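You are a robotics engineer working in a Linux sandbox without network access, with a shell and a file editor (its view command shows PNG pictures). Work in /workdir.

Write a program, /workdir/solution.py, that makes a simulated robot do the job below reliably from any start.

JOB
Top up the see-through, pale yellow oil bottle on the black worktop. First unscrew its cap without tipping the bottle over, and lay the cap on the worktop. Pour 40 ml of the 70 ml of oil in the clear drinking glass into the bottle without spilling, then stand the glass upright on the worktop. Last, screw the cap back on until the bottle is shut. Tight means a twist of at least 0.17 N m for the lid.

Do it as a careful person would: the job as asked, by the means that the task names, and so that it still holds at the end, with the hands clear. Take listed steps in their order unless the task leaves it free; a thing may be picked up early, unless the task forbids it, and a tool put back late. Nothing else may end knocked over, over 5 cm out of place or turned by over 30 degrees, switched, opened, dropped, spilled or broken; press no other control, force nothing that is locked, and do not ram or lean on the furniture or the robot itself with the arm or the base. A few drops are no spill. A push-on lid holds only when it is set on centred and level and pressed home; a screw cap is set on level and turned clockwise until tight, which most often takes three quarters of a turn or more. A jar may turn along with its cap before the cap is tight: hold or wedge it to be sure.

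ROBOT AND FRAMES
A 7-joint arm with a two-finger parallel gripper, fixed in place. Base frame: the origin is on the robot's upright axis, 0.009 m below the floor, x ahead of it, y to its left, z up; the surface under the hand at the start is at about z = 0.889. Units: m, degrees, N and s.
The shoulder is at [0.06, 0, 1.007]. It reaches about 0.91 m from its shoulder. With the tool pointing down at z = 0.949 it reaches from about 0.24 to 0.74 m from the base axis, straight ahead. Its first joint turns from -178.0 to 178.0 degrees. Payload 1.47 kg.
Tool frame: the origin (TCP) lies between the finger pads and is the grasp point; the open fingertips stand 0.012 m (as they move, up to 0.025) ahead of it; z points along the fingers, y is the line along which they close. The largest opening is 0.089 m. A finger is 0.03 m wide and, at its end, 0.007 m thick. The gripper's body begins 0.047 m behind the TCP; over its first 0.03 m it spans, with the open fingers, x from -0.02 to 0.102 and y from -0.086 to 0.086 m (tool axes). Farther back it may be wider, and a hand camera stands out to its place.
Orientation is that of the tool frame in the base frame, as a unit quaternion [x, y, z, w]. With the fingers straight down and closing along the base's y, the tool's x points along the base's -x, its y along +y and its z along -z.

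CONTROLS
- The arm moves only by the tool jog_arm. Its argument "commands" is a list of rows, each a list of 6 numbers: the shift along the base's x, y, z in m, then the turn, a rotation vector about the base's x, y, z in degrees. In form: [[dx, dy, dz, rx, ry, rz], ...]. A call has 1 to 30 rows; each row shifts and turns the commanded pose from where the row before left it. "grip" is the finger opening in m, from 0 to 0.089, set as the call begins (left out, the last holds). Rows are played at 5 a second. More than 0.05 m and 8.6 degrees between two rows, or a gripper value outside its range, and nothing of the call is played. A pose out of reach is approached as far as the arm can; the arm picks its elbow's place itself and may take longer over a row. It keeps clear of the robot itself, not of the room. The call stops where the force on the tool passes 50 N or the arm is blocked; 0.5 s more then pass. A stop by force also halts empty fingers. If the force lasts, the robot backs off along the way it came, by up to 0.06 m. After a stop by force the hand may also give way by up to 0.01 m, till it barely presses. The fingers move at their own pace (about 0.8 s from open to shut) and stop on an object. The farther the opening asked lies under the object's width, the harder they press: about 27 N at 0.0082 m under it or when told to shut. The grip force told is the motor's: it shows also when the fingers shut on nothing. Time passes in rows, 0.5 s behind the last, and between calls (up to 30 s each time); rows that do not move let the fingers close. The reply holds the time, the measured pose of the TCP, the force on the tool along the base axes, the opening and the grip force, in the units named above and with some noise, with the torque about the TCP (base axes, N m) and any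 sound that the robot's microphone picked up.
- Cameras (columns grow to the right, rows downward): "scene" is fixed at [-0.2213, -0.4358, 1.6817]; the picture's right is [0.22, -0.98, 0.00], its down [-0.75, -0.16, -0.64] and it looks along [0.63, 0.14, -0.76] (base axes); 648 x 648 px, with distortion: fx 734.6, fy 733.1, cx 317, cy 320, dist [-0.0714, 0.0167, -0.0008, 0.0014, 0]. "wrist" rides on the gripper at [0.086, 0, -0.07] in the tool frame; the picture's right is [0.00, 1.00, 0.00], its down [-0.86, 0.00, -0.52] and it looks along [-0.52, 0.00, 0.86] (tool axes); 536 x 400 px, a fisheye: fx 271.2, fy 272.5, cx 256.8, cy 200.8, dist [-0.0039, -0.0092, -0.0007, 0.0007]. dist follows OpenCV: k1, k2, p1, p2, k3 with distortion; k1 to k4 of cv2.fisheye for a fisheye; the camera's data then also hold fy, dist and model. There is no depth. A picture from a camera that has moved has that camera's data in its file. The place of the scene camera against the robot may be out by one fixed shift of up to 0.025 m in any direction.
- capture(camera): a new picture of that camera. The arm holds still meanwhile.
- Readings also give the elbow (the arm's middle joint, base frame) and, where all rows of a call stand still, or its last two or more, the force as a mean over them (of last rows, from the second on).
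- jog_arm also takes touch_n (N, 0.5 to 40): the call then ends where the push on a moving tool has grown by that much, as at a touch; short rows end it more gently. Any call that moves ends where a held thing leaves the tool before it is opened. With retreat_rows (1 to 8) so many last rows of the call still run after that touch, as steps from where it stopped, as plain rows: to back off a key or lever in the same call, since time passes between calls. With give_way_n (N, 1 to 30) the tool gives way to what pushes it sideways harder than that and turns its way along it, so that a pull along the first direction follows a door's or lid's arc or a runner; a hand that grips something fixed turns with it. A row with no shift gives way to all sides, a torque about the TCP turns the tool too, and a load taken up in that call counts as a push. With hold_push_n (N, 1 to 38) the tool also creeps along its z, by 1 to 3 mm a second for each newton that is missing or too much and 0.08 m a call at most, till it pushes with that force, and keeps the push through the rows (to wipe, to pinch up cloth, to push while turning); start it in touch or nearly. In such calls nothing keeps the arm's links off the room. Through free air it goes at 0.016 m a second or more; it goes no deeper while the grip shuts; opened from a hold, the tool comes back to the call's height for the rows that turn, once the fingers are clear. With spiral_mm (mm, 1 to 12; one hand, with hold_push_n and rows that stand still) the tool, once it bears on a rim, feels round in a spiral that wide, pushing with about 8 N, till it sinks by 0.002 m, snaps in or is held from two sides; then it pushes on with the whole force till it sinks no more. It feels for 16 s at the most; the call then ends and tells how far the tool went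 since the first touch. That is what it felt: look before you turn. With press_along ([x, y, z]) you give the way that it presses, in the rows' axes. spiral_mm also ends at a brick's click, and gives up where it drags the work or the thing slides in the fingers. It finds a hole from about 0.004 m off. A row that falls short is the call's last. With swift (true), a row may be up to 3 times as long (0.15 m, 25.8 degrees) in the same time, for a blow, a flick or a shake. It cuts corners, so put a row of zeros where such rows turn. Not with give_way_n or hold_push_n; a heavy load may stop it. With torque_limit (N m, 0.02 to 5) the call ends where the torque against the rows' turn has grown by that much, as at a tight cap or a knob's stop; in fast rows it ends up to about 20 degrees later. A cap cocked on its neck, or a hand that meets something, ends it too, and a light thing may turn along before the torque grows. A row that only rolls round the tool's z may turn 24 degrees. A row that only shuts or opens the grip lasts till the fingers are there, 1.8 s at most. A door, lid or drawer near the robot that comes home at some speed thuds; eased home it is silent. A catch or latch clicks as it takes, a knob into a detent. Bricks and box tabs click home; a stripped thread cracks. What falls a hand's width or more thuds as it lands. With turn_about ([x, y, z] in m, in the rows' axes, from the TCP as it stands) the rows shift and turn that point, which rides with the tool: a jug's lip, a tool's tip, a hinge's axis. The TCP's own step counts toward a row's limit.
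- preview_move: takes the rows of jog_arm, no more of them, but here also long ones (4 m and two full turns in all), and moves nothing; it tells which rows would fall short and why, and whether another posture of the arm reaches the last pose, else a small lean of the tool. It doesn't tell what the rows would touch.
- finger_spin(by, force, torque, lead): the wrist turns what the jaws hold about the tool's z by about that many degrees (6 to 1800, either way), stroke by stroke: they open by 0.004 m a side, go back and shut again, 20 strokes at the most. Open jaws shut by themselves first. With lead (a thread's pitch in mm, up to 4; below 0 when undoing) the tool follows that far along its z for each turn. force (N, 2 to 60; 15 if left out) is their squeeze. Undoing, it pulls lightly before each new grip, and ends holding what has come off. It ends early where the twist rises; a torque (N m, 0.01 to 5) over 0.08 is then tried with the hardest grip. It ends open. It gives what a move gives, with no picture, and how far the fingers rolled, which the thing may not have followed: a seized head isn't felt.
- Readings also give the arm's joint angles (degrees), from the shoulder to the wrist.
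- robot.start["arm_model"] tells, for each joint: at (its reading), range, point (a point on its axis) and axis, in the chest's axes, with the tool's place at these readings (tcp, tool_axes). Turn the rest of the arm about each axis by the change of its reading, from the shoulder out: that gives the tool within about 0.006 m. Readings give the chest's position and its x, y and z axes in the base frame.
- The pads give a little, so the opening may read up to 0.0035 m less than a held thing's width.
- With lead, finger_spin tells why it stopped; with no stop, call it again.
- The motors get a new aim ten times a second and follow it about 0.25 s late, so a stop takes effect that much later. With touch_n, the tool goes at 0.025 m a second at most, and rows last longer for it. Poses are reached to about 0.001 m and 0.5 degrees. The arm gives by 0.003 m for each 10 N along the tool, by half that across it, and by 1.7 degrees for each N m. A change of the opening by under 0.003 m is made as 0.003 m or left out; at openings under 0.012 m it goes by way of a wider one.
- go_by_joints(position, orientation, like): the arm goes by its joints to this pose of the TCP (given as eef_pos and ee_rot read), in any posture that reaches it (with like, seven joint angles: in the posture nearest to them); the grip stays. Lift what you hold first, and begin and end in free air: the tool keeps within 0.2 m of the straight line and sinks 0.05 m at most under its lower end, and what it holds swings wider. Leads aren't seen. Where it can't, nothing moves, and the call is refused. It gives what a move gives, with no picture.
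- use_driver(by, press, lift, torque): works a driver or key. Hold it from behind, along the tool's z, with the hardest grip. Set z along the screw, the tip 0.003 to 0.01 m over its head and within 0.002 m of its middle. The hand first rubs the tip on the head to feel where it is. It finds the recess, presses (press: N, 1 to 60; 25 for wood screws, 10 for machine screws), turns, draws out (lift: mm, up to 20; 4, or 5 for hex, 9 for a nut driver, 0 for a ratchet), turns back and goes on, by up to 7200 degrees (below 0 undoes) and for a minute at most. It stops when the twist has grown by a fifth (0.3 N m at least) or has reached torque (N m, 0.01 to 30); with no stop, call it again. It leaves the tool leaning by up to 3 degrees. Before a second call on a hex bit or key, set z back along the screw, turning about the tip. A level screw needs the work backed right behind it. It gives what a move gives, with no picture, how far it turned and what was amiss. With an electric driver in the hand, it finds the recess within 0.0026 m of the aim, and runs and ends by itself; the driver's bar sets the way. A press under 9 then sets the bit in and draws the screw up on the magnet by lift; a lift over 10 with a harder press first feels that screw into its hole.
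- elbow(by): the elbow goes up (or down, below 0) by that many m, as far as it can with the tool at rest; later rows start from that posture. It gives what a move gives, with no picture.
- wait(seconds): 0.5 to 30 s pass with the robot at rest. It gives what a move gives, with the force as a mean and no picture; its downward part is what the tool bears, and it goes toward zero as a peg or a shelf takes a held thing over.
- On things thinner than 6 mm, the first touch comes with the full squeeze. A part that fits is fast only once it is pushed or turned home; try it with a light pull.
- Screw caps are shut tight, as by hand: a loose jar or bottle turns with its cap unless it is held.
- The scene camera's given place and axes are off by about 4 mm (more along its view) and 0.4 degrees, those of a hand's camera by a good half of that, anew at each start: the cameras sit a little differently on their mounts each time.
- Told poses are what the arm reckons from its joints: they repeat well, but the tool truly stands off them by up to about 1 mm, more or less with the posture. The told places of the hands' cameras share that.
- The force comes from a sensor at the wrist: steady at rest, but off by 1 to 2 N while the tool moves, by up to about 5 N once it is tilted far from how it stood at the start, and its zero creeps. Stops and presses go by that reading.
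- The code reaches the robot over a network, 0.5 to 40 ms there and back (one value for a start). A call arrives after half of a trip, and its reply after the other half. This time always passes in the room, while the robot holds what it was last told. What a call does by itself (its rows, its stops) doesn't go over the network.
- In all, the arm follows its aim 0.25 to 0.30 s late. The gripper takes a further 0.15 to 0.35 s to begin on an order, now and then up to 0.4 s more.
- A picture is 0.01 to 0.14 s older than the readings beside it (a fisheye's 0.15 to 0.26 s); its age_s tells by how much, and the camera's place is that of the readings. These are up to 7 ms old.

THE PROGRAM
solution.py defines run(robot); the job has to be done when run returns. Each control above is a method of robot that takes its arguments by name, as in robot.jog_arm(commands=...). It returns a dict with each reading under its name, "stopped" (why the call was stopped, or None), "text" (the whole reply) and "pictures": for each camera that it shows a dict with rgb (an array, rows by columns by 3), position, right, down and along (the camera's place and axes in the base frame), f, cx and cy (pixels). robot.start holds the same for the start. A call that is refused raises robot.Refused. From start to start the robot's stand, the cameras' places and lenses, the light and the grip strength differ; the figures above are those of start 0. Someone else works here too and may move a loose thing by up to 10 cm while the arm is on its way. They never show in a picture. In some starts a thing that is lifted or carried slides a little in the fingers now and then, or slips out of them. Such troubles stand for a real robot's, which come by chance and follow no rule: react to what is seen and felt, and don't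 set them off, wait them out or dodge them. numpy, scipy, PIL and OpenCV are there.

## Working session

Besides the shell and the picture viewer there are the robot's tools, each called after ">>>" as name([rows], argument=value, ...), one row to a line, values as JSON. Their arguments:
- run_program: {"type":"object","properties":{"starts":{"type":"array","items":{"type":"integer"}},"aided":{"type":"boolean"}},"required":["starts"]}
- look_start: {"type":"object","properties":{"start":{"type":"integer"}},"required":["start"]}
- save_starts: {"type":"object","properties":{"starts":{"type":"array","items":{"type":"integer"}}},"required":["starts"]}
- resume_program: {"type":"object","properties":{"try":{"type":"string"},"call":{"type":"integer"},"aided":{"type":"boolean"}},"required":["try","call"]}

Start 0 reads:
clock: 0.0
eef_pos: [0.2436, -0.2079, 1.3163]
ee_rot: [0.003, 1.0, 0.0, 0.001]
ft_force: [0.0, 0.0, 0.0]
moment: [0.0, 0.0, 0.0]
opening: 0.0888
grip_force: 0.0
joint angles: [-39.9, -16.9, -5.5, 71.7, -1.9, 125.1, 134.1]
elbow: [0.0301, 0.0189, 1.3031]
chest position: [0.0001, 0.0002, 1.0069]
chest axes: [[1.0, -0.0005, 0.0], [0.0005, 1.0, 0.0], [0.0, 0.0, 1.0]]
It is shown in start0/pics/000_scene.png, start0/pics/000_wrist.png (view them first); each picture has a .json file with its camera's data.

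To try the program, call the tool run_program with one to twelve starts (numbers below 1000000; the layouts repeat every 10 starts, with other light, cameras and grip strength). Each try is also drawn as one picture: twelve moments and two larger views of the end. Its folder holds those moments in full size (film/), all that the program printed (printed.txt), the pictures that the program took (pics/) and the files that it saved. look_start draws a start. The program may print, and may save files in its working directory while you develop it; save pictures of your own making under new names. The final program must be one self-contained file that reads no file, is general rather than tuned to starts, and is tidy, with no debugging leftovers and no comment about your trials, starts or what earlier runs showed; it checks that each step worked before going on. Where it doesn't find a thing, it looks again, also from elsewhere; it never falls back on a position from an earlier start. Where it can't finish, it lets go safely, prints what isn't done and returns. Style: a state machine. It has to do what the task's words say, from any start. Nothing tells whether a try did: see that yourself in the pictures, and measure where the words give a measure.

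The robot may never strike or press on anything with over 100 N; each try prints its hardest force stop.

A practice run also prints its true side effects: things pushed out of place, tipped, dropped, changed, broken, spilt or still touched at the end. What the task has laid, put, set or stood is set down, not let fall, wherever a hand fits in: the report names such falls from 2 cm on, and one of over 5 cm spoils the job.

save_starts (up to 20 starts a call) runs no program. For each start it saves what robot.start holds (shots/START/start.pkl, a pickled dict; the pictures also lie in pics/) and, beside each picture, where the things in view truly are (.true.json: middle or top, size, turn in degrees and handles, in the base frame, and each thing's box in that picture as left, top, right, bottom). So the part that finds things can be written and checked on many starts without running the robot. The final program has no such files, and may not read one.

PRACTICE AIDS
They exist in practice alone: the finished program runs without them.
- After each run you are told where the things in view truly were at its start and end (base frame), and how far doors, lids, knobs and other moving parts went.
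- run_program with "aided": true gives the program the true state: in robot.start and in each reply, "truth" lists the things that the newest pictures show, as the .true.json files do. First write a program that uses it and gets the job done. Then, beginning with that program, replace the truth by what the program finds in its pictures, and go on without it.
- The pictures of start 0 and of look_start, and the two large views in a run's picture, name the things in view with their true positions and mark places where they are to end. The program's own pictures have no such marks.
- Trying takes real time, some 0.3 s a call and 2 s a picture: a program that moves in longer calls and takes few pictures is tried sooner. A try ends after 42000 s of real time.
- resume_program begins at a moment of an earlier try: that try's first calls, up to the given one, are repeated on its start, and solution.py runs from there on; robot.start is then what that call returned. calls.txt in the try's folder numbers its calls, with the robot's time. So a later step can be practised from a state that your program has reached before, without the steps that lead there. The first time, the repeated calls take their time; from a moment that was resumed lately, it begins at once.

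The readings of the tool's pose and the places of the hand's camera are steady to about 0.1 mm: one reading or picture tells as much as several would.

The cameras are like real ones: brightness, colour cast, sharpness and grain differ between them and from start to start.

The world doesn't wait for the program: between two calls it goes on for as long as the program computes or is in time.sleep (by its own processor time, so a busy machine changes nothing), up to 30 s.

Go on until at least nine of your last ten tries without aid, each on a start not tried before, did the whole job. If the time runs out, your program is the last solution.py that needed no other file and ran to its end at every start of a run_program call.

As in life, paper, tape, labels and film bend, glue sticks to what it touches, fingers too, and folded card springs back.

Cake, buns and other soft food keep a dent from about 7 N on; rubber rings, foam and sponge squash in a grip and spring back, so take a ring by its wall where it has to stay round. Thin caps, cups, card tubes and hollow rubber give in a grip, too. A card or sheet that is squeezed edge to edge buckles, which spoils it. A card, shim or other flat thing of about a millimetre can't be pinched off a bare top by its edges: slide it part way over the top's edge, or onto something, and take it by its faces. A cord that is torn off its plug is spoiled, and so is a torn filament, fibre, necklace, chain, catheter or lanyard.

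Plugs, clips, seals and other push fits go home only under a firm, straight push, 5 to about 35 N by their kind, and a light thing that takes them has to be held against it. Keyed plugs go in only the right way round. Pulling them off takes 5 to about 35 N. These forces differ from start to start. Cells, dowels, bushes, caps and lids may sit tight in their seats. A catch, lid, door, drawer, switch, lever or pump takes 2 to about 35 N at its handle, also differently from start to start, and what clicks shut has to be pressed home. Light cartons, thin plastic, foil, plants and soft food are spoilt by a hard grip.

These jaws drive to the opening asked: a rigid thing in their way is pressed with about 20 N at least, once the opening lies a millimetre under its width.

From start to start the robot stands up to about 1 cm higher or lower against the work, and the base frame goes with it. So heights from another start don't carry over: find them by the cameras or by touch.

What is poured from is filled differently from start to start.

```bash
cd /workdir; ls -laR . | head -50; cat start0/pics/*.json; nproc; python3 -c "import cv2,scipy,numpy;print(cv2.__version__,scipy.__version__,numpy.__version__)"
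```

```text
.:
total 16
drwxr-xr-x  4 agent agent 4096 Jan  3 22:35 .
drwxr-xr-x 22 root  root  4096 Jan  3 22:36 ..
drwxr-xr-x  2 agent agent 4096 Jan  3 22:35 pics
drwxr-xr-x  3 agent agent 4096 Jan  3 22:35 start0

./pics:
total 8
drwxr-xr-x 2 agent agent 4096 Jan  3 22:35 .
drwxr-xr-x 4 agent agent 4096 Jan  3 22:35 ..

./start0:
total 12
drwxr-xr-x 3 agent agent 4096 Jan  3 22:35 .
drwxr-xr-x 4 agent agent 4096 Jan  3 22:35 ..
drwxr-xr-x 2 agent agent 4096 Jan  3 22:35 pics

./start0/pics:
total 964
drwxr-xr-x 2 agent agent   4096 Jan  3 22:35 .
drwxr-xr-x 3 agent agent   4096 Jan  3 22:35 ..
-rw-r--r-- 1 agent agent    279 Jan  1  1970 000_scene.json
-rw-r--r-- 1 agent agent 640504 Jan  1  1970 000_scene.png
-rw-r--r-- 1 agent agent    273 Jan  1  1970 000_wrist.json
-rw-r--r-- 1 agent agent 327472 Jan  1  1970 000_wrist.png
{"position": [-0.2213, -0.4358, 1.6817], "right": [0.2151, -0.9766, 0.0], "down": [-0.7467, -0.1645, -0.6445], "along": [0.6294, 0.1386, -0.7646], "f": 734.6, "cx": 317.0, "cy": 320.0, "fy": 733.1, "dist": [-0.0714, 0.0167, -0.0008, 0.0014, 0], "model": "radial", "age_s": 0.034}{"position": [0.157, -0.2069, 1.386], "right": [0.0061, 1.0, -0.0007], "down": [0.855, -0.0049, 0.5185], "along": [0.5185, -0.0038, -0.8551], "f": 271.2, "cx": 256.8, "cy": 200.8, "fy": 272.5, "dist": [-0.0039, -0.0092, -0.0007, 0.0007], "model": "fisheye", "age_s": 0.229}2
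4.12.0 1.16.1 2.3.5
```

View /workdir/start0/pics/000_scene.png

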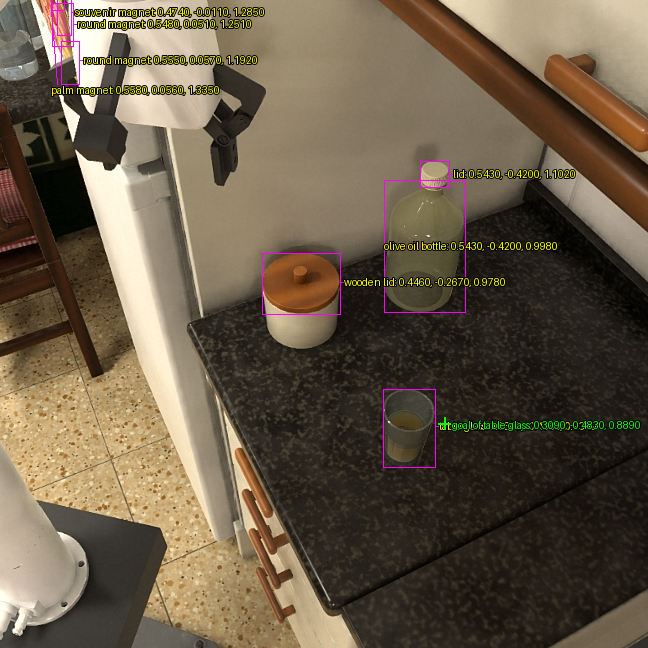

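View /workdir/start0/pics/000_wrist.png

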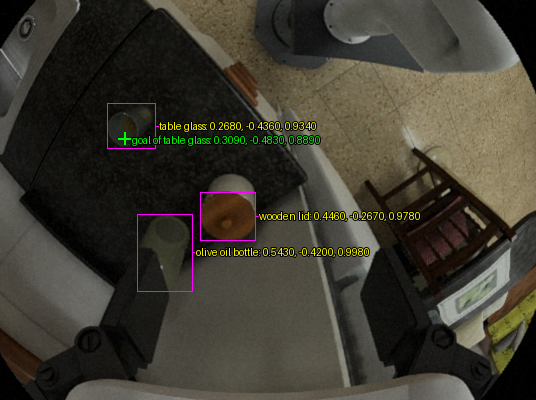

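>>> save_starts(starts=[0,1,2,3,4,5,6,7,8,9,10,11,12,13,14,15,16,17,18,19])

```text
shots/0: start.pkl, pics/000_scene.true.json, pics/000_wrist.true.json
shots/1: start.pkl, pics/000_scene.true.json, pics/000_wrist.true.json
shots/2: start.pkl, pics/000_scene.true.json, pics/000_wrist.true.json
shots/3: start.pkl, pics/000_scene.true.json, pics/000_wrist.true.json
shots/4: start.pkl, pics/000_scene.true.json, pics/000_wrist.true.json
shots/5: start.pkl, pics/000_scene.true.json, pics/000_wrist.true.json
shots/6: start.pkl, pics/000_scene.true.json, pics/000_wrist.true.json
shots/7: start.pkl, pics/000_scene.true.json, pics/000_wrist.true.json
shots/8: start.pkl, pics/000_scene.true.json, pics/000_wrist.true.json
shots/9: start.pkl, pics/000_scene.true.json, pics/000_wrist.true.json
shots/10: start.pkl, pics/000_scene.true.json, pics/000_wrist.true.json
shots/11: start.pkl, pics/000_scene.true.json, pics/000_wrist.true.json
shots/12: start.pkl, pics/000_scene.true.json, pics/000_wrist.true.json
shots/13: start.pkl, pics/000_scene.true.json, pics/000_wrist.true.json
shots/14: start.pkl, pics/000_scene.true.json, pics/000_wrist.true.json
shots/15: start.pkl, pics/000_scene.true.json, pics/000_wrist.true.json
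shots/16: start.pkl, pics/000_scene.true.json, pics/000_wrist.true.json
shots/17: start.pkl, pics/000_scene.true.json, pics/000_wrist.true.json
shots/18: start.pkl, pics/000_scene.true.json, pics/000_wrist.true.json
shots/19: start.pkl, pics/000_scene.true.json, pics/000_wrist.true.json
```

```bash
cd /workdir; ls -R shots/0; cat shots/0/pics/*.true.json; python3 -c "
import pickle
d=pickle.load(open('shots/0/start.pkl','rb'))
for k,v in d.items():
    if k=='pictures':
        for c,p in v.items(): print(c,{a:(b if a!='rgb' else b.shape) for a,b in p.items()})
    else: print(k,repr(v))
"
```

```text
shots/0:
pics
start.pkl

shots/0/pics:
000_scene.json
000_scene.png
000_scene.true.json
000_wrist.json
000_wrist.png
000_wrist.true.json
{"time_s": 0.0, "things": [{"name": "olive oil bottle", "centre": [0.543, -0.42, 0.998], "size": [0.099, 0.099, 0.218], "yaw": -51.0, "tilt": 0, "foot_top_z": [0.889, 1.107], "box": [384, 180, 465, 312]}, {"name": "table glass", "centre": [0.268, -0.436, 0.934], "size": [0.06, 0.057, 0.09], "yaw": -51.0, "tilt": 0, "foot_top_z": [0.889, 0.979], "box": [383, 389, 435, 467]}, {"name": "end worktop", "top": [0.309, -0.483, 0.889], "size": [0.24, 0.38], "yaw": -141.0}, {"name": "souvenir magnet", "centre": [0.474, -0.011, 1.285], "size": [0.101, 0.091, 0.004], "yaw": -141.0, "tilt": 90, "foot_top_z": [1.24, 1.33], "box": [57, -13, 71, 35]}, {"name": "round magnet", "centre": [0.548, 0.051, 1.251], "size": [0.06, 0.046, 0.008], "yaw": -141.0, "tilt": 90, "foot_top_z": [1.228, 1.275], "box": [52, 3, 73, 46]}, {"name": "wooden lid", "centre": [0.446, -0.267, 0.978], "size": [0.104, 0.104, 0.028], "yaw": -51.0, "tilt": 0, "foot_top_z": [0.964, 0.992], "box": [262, 253, 340, 314]}, {"name": "palm magnet", "centre": [0.558, 0.056, 1.335], "size":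 [0.107, 0.095, 0.004], "yaw": -141.0, "tilt": 90, "foot_top_z": [1.288, 1.383], "box": [51, -13, 64, 10]}, {"name": "lid", "centre": [0.543, -0.42, 1.102], "size": [0.034, 0.034, 0.016], "yaw": -51.0, "tilt": 0, "foot_top_z": [1.094, 1.11], "box": [420, 161, 449, 187]}, {"name": "round magnet", "centre": [0.555, 0.057, 1.192], "size": [0.077, 0.056, 0.008], "yaw": -141.0, "tilt": 90, "foot_top_z": [1.164, 1.22], "box": [61, 41, 79, 84]}]}{"time_s": 0.0, "things": [{"name": "olive oil bottle", "centre": [0.543, -0.42, 0.998], "size": [0.099, 0.099, 0.218], "yaw": -51.0, "tilt": 0, "foot_top_z": [0.889, 1.107], "box": [137, 214, 192, 291]}, {"name": "table glass", "centre": [0.268, -0.436, 0.934], "size": [0.06, 0.057, 0.09], "yaw": -51.0, "tilt": 0, "foot_top_z": [0.889, 0.979], "box": [107, 103, 155, 148]}, {"name": "end worktop", "top": [0.309, -0.483, 0.889], "size": [0.24, 0.38], "yaw": -141.0}, {"name": "souvenir magnet", "centre": [0.474, -0.011, 1.285], "size": [0.101, 0.091, 0.004], "yaw": -141.0, "tilt": 90, "foot_top_z": [1.24, 1.33]}, {"name": "round magnet", "centre": [0.548, 0.051, 1.251], "size": [0.06, 0.046, 0.008], "yaw": -141.0, "tilt": 90, "foot_top_z": [1.228, 1.275]}, {"name": "wooden lid", "centre": [0.446, -0.267, 0.978], "size": [0.104, 0.104, 0.028], "yaw": -51.0, "tilt": 0, "foot_top_z": [0.964, 0.992], "box": [200, 192, 255, 240]}, {"name": "palm magnet", "centre": [0.558, 0.056, 1.335], "size": [0.107, 0.095, 0.004], "yaw": -141.0, "tilt": 90, "foot_top_z": [1.288, 1.383]}, {"name": "lid", "centre": [0.543, -0.42, 1.102], "size": [0.034, 0.034, 0.016], "yaw": -51.0, "tilt": 0, "foot_top_z": [1.094, 1.11]}, {"name": "round magnet", "centre": [0.555, 0.057, 1.192], "size": [0.077, 0.056, 0.008], "yaw": -141.0, "tilt": 90, "foot_top_z": [1.164, 1.22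]}]}stopped None
text 'clock: 0.0\neef_pos: [0.2436, -0.2079, 1.3163]\nee_rot: [0.003, 1.0, 0.0, 0.001]\nft_force: [0.0, 0.0, 0.0]\nmoment: [0.0, 0.0, 0.0]\nopening: 0.0888\ngrip_force: 0.0\njoint angles: [-39.9, -16.9, -5.5, 71.7, -1.9, 125.1, 134.1]\nelbow: [0.0301, 0.0189, 1.3031]\nchest position: [0.0001, 0.0002, 1.0069]\nchest axes: [[1.0, -0.0005, 0.0], [0.0005, 1.0, 0.0], [0.0, 0.0, 1.0]]'
clock 0.0
eef_pos [0.2436, -0.2079, 1.3163]
ee_rot [0.003, 1.0, 0.0, 0.001]
ft_force [0.0, 0.0, 0.0]
moment [0.0, 0.0, 0.0]
opening 0.0888
grip_force 0.0
joint angles [-39.9, -16.9, -5.5, 71.7, -1.9, 125.1, 134.1]
elbow [0.0301, 0.0189, 1.3031]
chest position [0.0001, 0.0002, 1.0069]
chest axes [[1.0, -0.0005, 0.0], [0.0005, 1.0, 0.0], [0.0, 0.0, 1.0]]
scene {'position': array([-0.2213, -0.4358,  1.6817]), 'right': array([ 0.2151, -0.9766,  0.    ]), 'down': array([-0.7467, -0.1645, -0.6445]), 'along': array([ 0.6294,  0.1386, -0.7646]), 'f': 734.6, 'cx': 317.0, 'cy': 320.0, 'fy': 733.1, 'dist': array([-0.0714,  0.0167, -0.0008,  0.0014,  0.    ]), 'model': 'radial', 'age_s': 0.034, 'rgb': (648, 648, 3)}
wrist {'position': array([ 0.157 , -0.2069,  1.386 ]), 'right': array([ 6.1e-03,  1.0e+00, -7.0e-04]), 'down': array([ 0.855 , -0.0049,  0.5185]), 'along': array([ 0.5185, -0.0038, -0.8551]), 'f': 271.2, 'cx': 256.8, 'cy': 200.8, 'fy': 272.5, 'dist': array([-0.0039, -0.0092, -0.0007,  0.0007]), 'model': 'fisheye', 'age_s': 0.229, 'rgb': (400, 536, 3)}
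arm_model {'at': [-39.85, -16.91, -5.49, 71.66, -1.88, 125.08, 134.09], 'range': [[-175.0, 175.0], [-116.0, 118.0], [-175.0, 175.0], [-3.0, 181.0], [-175.0, 175.0], [-95.0, 178.0], [-175.0, 175.0]], 'point': [[0.06, 0.0, 0.0], [0.06, 0.0, 0.0], [-0.0054, 0.0546, 0.2803], [0.0297, 0.0187, 0.2955], [0.1907, -0.1531, 0.5561], [0.1907, -0.1531, 0.5561], [0.2435, -0.208, 0.4592]], 'axis': [[0.0, 0.0, 1.0], [0.6408, 0.7677, 0.0], [-0.2233, 0.1864, 0.9568], [0.7081, 0.7056, 0.0278], [0.5656, -0.5903, 0.5758], [0.7216, 0.6924, 0.001], [0.0017, -0.0002, -1.0]], 'slides': [False, False, False, False, False, False, False], 'tcp': [0.2437, -0.208, 0.3094], 'tool_axes': [[-1.0, 0.0048, -0.0017], [0.0048, 1.0, -0.0002], [0.0017, -0.0002, -1.0]]}
```

```bash
cd /workdir; mkdir -p tmp; python3 -c "
import pickle,numpy as np,cv2,json
S=[];W=[]
for i in range(20):
    d=pickle.load(open(f'shots/{i}/start.pkl','rb'))
    S.append(d['pictures']['scene']['rgb']);W.append(d['pictures']['wrist']['rgb'])
    print(i,d['eef_pos'],d['ee_rot'],d['pictures']['scene']['position'],S[-1].shape,W[-1].shape,d['pictures']['scene']['f'],d['pictures']['wrist']['f'])
def m(L,n,sz):
    L=[cv2.resize(x,sz) for x in L]
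    return np.vstack([np.hstack(L[i:i+n]) for i in range(0,len(L),n)])[...,::-1]
cv2.imwrite('tmp/s0.png',m(S[:6],3,(648,648)));cv2.imwrite('tmp/s1.png',m(S[6:12],3,(648,648)));cv2.imwrite('tmp/w0.png',m(W[:12],3,(536,400)))
"
```

```text
0 [0.2436, -0.2079, 1.3163] [0.003, 1.0, 0.0, 0.001] [-0.2213 -0.4358  1.6817] (648, 648, 3) (400, 536, 3) 734.6 271.2
1 [0.3195, -0.0287, 1.2979] [0.0, 1.0, -0.001, 0.0] [ 0.2873 -0.6117  1.575 ] (648, 648, 3) (400, 536, 3) 704.3 271.2
2 [0.197, 0.3385, 1.3071] [0.0, 1.0, 0.0, 0.0] [ 0.3987 -0.2142  1.6264] (648, 648, 3) (400, 536, 3) 731.4 271.2
3 [0.3171, -0.0449, 1.3178] [0.001, 1.0, 0.0, 0.001] [-0.1437 -0.6447  1.5426] (648, 648, 3) (400, 536, 3) 698.1 271.2
4 [0.1808, 0.2642, 1.3369] [0.0, 1.0, 0.0, 0.0] [ 0.326  -0.3877  1.5165] (648, 648, 3) (400, 536, 3) 701.0 271.2
5 [0.3105, 0.0787, 1.2992] [0.001, 1.0, 0.0, 0.0] [ 0.5067 -0.1832  1.6156] (648, 648, 3) (400, 536, 3) 753.2 271.2
6 [-0.0038, 0.3914, 1.3173] [0.0, 1.0, 0.0, 0.001] [ 0.6018 -0.6168  2.2131] (648, 648, 3) (400, 536, 3) 814.8 271.2
7 [0.3087, 0.0977, 1.2292] [-0.001, 1.0, 0.0, 0.0] [ 0.4003 -0.364   1.4768] (648, 648, 3) (400, 536, 3) 702.1 271.2
8 [0.2589, 0.1886, 1.2992] [0.0, 1.0, 0.0, 0.0] [ 0.1044 -0.5149  1.5598] (648, 648, 3) (400, 536, 3) 701.6 271.2
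9 [0.115, 0.2995, 1.3] [0.0, 1.0, 0.0, 0.0] [ 0.5861 -0.228   1.5968] (648, 648, 3) (400, 536, 3) 697.1 271.2
10 [0.1332, -0.2922, 1.3175] [-0.001, 1.0, -0.001, 0.001] [-0.1538 -0.4489  1.7392] (648, 648, 3) (400, 536, 3) 745.3 271.2
11 [0.2696, -0.1726, 1.3375] [0.0, 1.0, 0.0, 0.001] [ 0.241  -0.5414  1.6525] (648, 648, 3) (400, 536, 3) 766.0 271.2
12 [0.1227, 0.2959, 1.3032] [0.0, 1.0, 0.0, 0.0] [ 0.7158 -0.4798  1.723 ] (648, 648, 3) (400, 536, 3) 814.8 271.2
13 [0.2225, -0.2305, 1.3026] [0.0, 1.0, 0.001, 0.0] [-0.5163 -0.575   1.6855] (648, 648, 3) (400, 536, 3) 814.8 271.2
14 [0.3182, 0.0416, 1.3152] [-0.001, 1.0, 0.0, 0.001] [ 0.5345 -0.2781  1.6365] (648, 648, 3) (400, 536, 3) 704.8 271.2
15 [0.2162, 0.2355, 1.3131] [-0.001, 1.0, 0.001, 0.0] [ 0.5641 -0.4478  1.8387] (648, 648, 3) (400, 536, 3) 814.8 271.2
16 [0.2315, 0.2215, 1.3153] [0.001, 1.0, 0.0, 0.0] [ 0.441  -0.2068  1.5864] (648, 648, 3) (400, 536, 3) 734.7 271.2
17 [0.169, 0.2722, 1.3549] [0.0, 1.0, 0.0, -0.001] [ 0.5312 -0.2293  1.6363] (648, 648, 3) (400, 536, 3) 693.5 271.2
18 [0.2974, 0.1192, 1.3186] [0.0, 1.0, 0.003, 0.0] [ 0.3957 -0.6168  1.5386] (648, 648, 3) (400, 536, 3) 705.7 271.2
19 [0.3011, 0.1085, 1.3156] [0.001, 1.0, 0.0, -0.001] [ 0.5621 -0.3003  1.5331] (648, 648, 3) (400, 536, 3) 756.9 271.2
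```

View /workdir/tmp/s0.png

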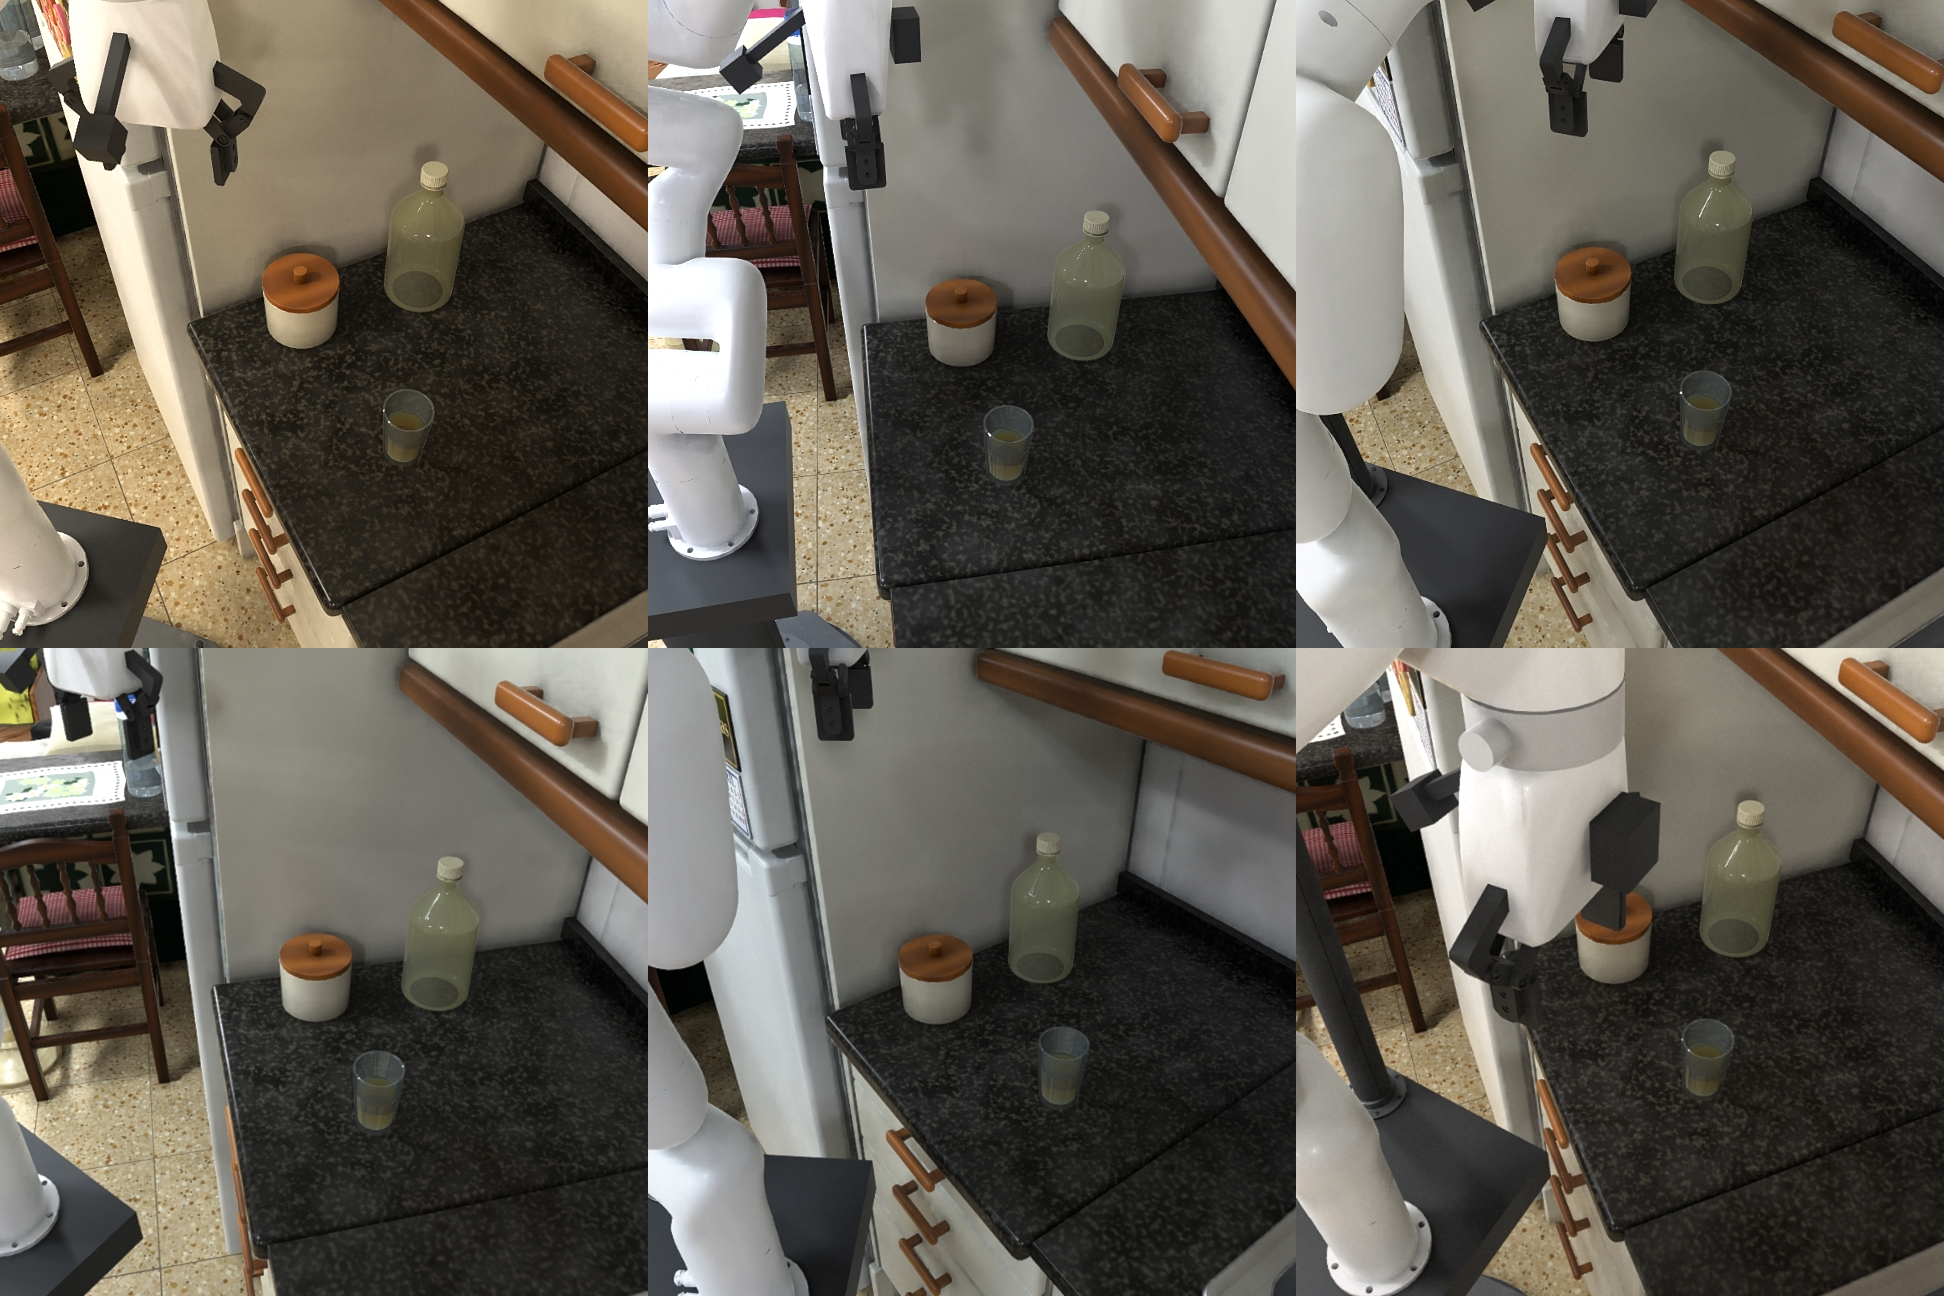

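View /workdir/tmp/s1.png

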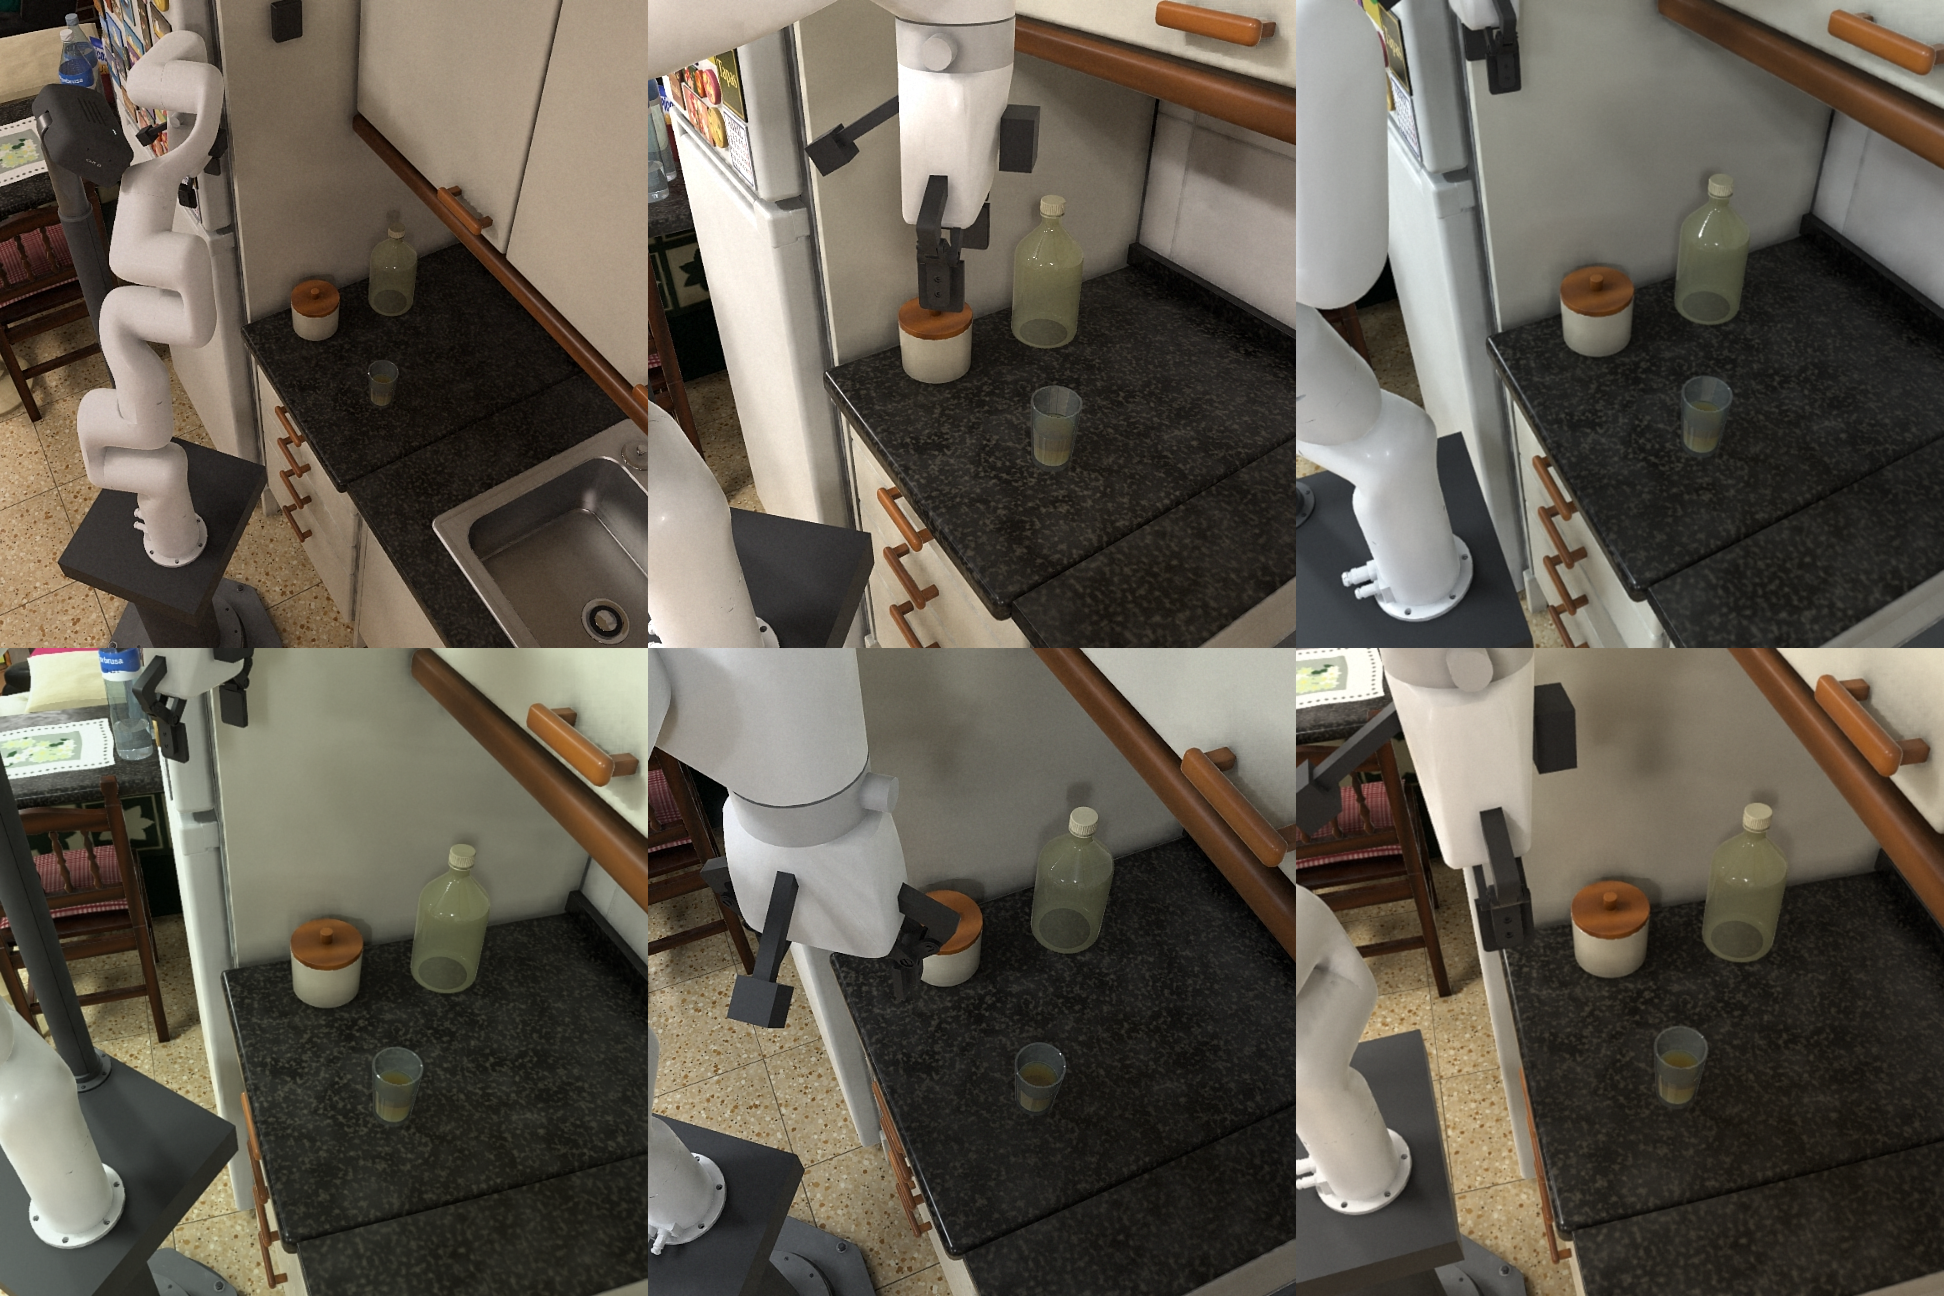

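View /workdir/tmp/w0.png

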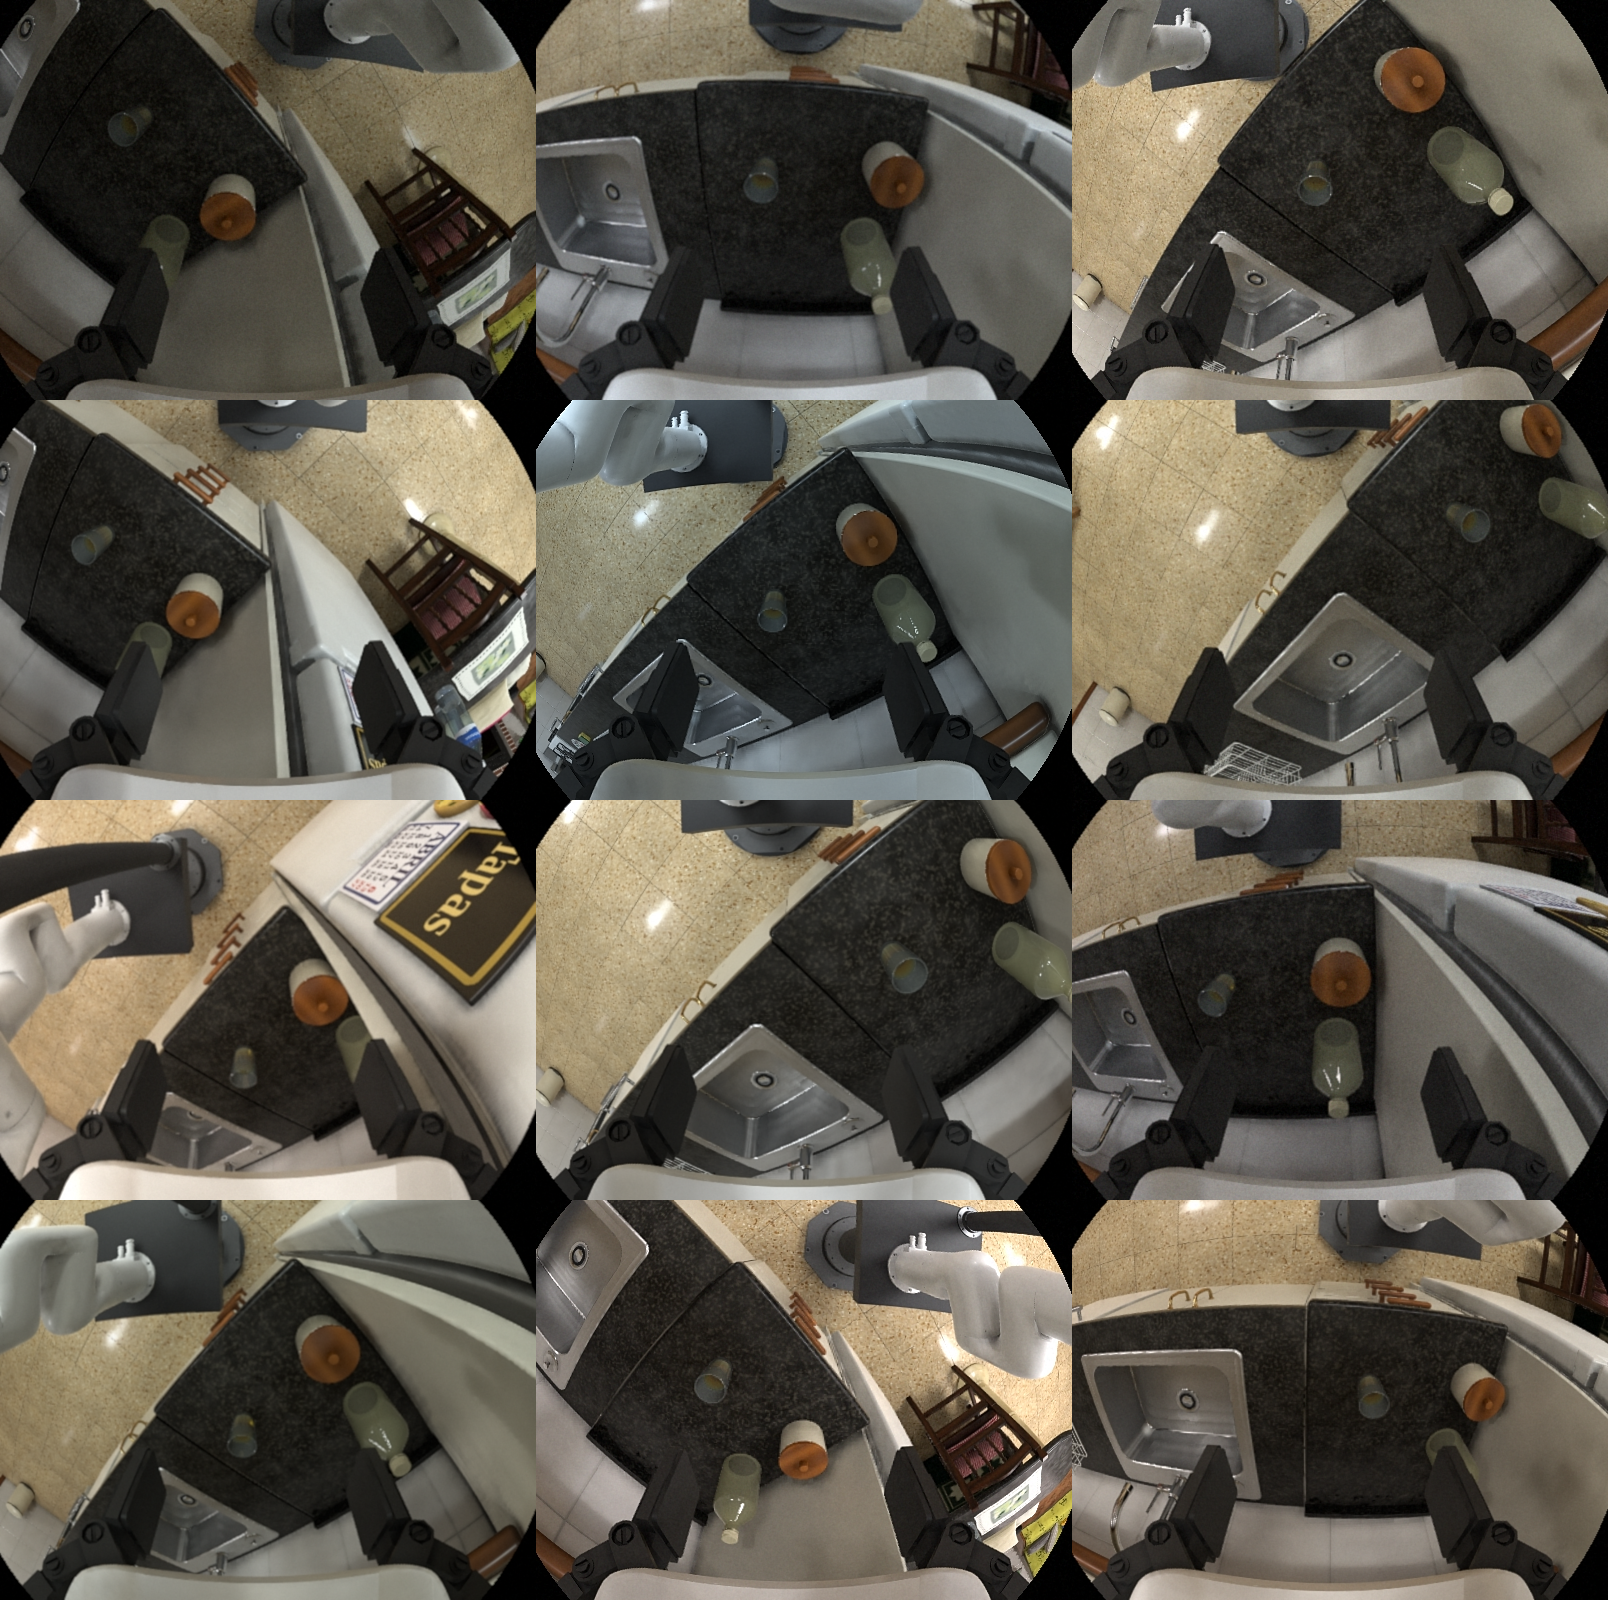

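```bash
cd /workdir; python3 -c "
import json
for i in range(20):
    T={}
    for c in ['scene','wrist']:
        for t in json.load(open(f'shots/{i}/pics/000_{c}.true.json'))['things']: T[(t['name'],str(t.get('centre',t.get('top'))))]=t
    print(i)
    for t in T.values():
        if 'magnet' in t['name']: continue
        print('   ',t['name'],t.get('centre',t.get('top')),t['size'],t['yaw'],t.get('foot_top_z'))
"
```

```text
0
    olive oil bottle [0.543, -0.42, 0.998] [0.099, 0.099, 0.218] -51.0 [0.889, 1.107]
    table glass [0.268, -0.436, 0.934] [0.06, 0.057, 0.09] -51.0 [0.889, 0.979]
    end worktop [0.309, -0.483, 0.889] [0.24, 0.38] -141.0 None
    wooden lid [0.446, -0.267, 0.978] [0.104, 0.104, 0.028] -51.0 [0.964, 0.992]
    lid [0.543, -0.42, 1.102] [0.034, 0.034, 0.016] -51.0 [1.094, 1.11]
1
    olive oil bottle [0.627, 0.128, 0.979] [0.099, 0.099, 0.218] -3.0 [0.87, 1.088]
    table glass [0.455, -0.088, 0.915] [0.06, 0.057, 0.09] -3.0 [0.87, 0.96]
    end worktop [0.518, -0.09, 0.87] [0.24, 0.38] -93.0 None
    lid [0.627, 0.128, 1.084] [0.034, 0.034, 0.016] -3.0 [1.076, 1.092]
    wooden lid [0.448, 0.157, 0.959] [0.104, 0.104, 0.028] -3.0 [0.945, 0.973]
2
    olive oil bottle [0.287, 0.586, 0.988] [0.099, 0.099, 0.218] 46.0 [0.879, 1.097]
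    table glass [0.339, 0.315, 0.924] [0.06, 0.057, 0.09] 46.0 [0.879, 0.969]
    end worktop [0.381, 0.362, 0.879] [0.24, 0.38] -44.0 None
    lid [0.287, 0.586, 1.093] [0.034, 0.034, 0.016] 46.0 [1.085, 1.101]
    wooden lid [0.148, 0.469, 0.968] [0.104, 0.104, 0.028] 46.0 [0.954, 0.982]
    salt crock [0.148, 0.469, 0.917] [0.104, 0.101, 0.075] 46.0 [0.879, 0.954]
3
    olive oil bottle [0.641, -0.301, 0.999] [0.099, 0.099, 0.218] -42.0 [0.89, 1.108]
    table glass [0.372, -0.363, 0.935] [0.06, 0.057, 0.09] -42.0 [0.89, 0.98]
    end worktop [0.42, -0.403, 0.89] [0.24, 0.38] -132.0 None
    wooden lid [0.519, -0.166, 0.979] [0.104, 0.104, 0.028] -42.0 [0.965, 0.993]
4
    olive oil bottle [0.393, 0.501, 0.984] [0.099, 0.099, 0.218] 39.0 [0.875, 1.093]
    table glass [0.408, 0.225, 0.92] [0.06, 0.057, 0.09] 39.0 [0.875, 0.965]
    end worktop [0.456, 0.266, 0.875] [0.24, 0.38] -51.0 None
    lid [0.393, 0.501, 1.089] [0.034, 0.034, 0.016] 39.0 [1.081, 1.097]
    wooden lid [0.24, 0.404, 0.964] [0.104, 0.104, 0.028] 39.0 [0.95, 0.978]
5
    olive oil bottle [0.249, 0.594, 0.98] [0.099, 0.099, 0.218] 51.0 [0.871, 1.089]
    table glass [0.324, 0.328, 0.916] [0.06, 0.057, 0.09] 51.0 [0.871, 0.961]
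    end worktop [0.362, 0.378, 0.871] [0.24, 0.38] -39.0 None
6
    olive oil bottle [0.303, 0.629, 0.999] [0.099, 0.099, 0.218] 48.0 [0.89, 1.108]
    table glass [0.364, 0.36, 0.935] [0.06, 0.057, 0.09] 48.0 [0.89, 0.98]
    end worktop [0.405, 0.409, 0.89] [0.24, 0.38] -42.0 NoneTraceback (most recent call last):
  File "<string>", line 10, in <module>
    print('   ',t['name'],t.get('centre',t.get('top')),t['size'],t['yaw'],t.get('foot_top_z'))
                                                       ~^^^^^^^^
KeyError: 'size'
```

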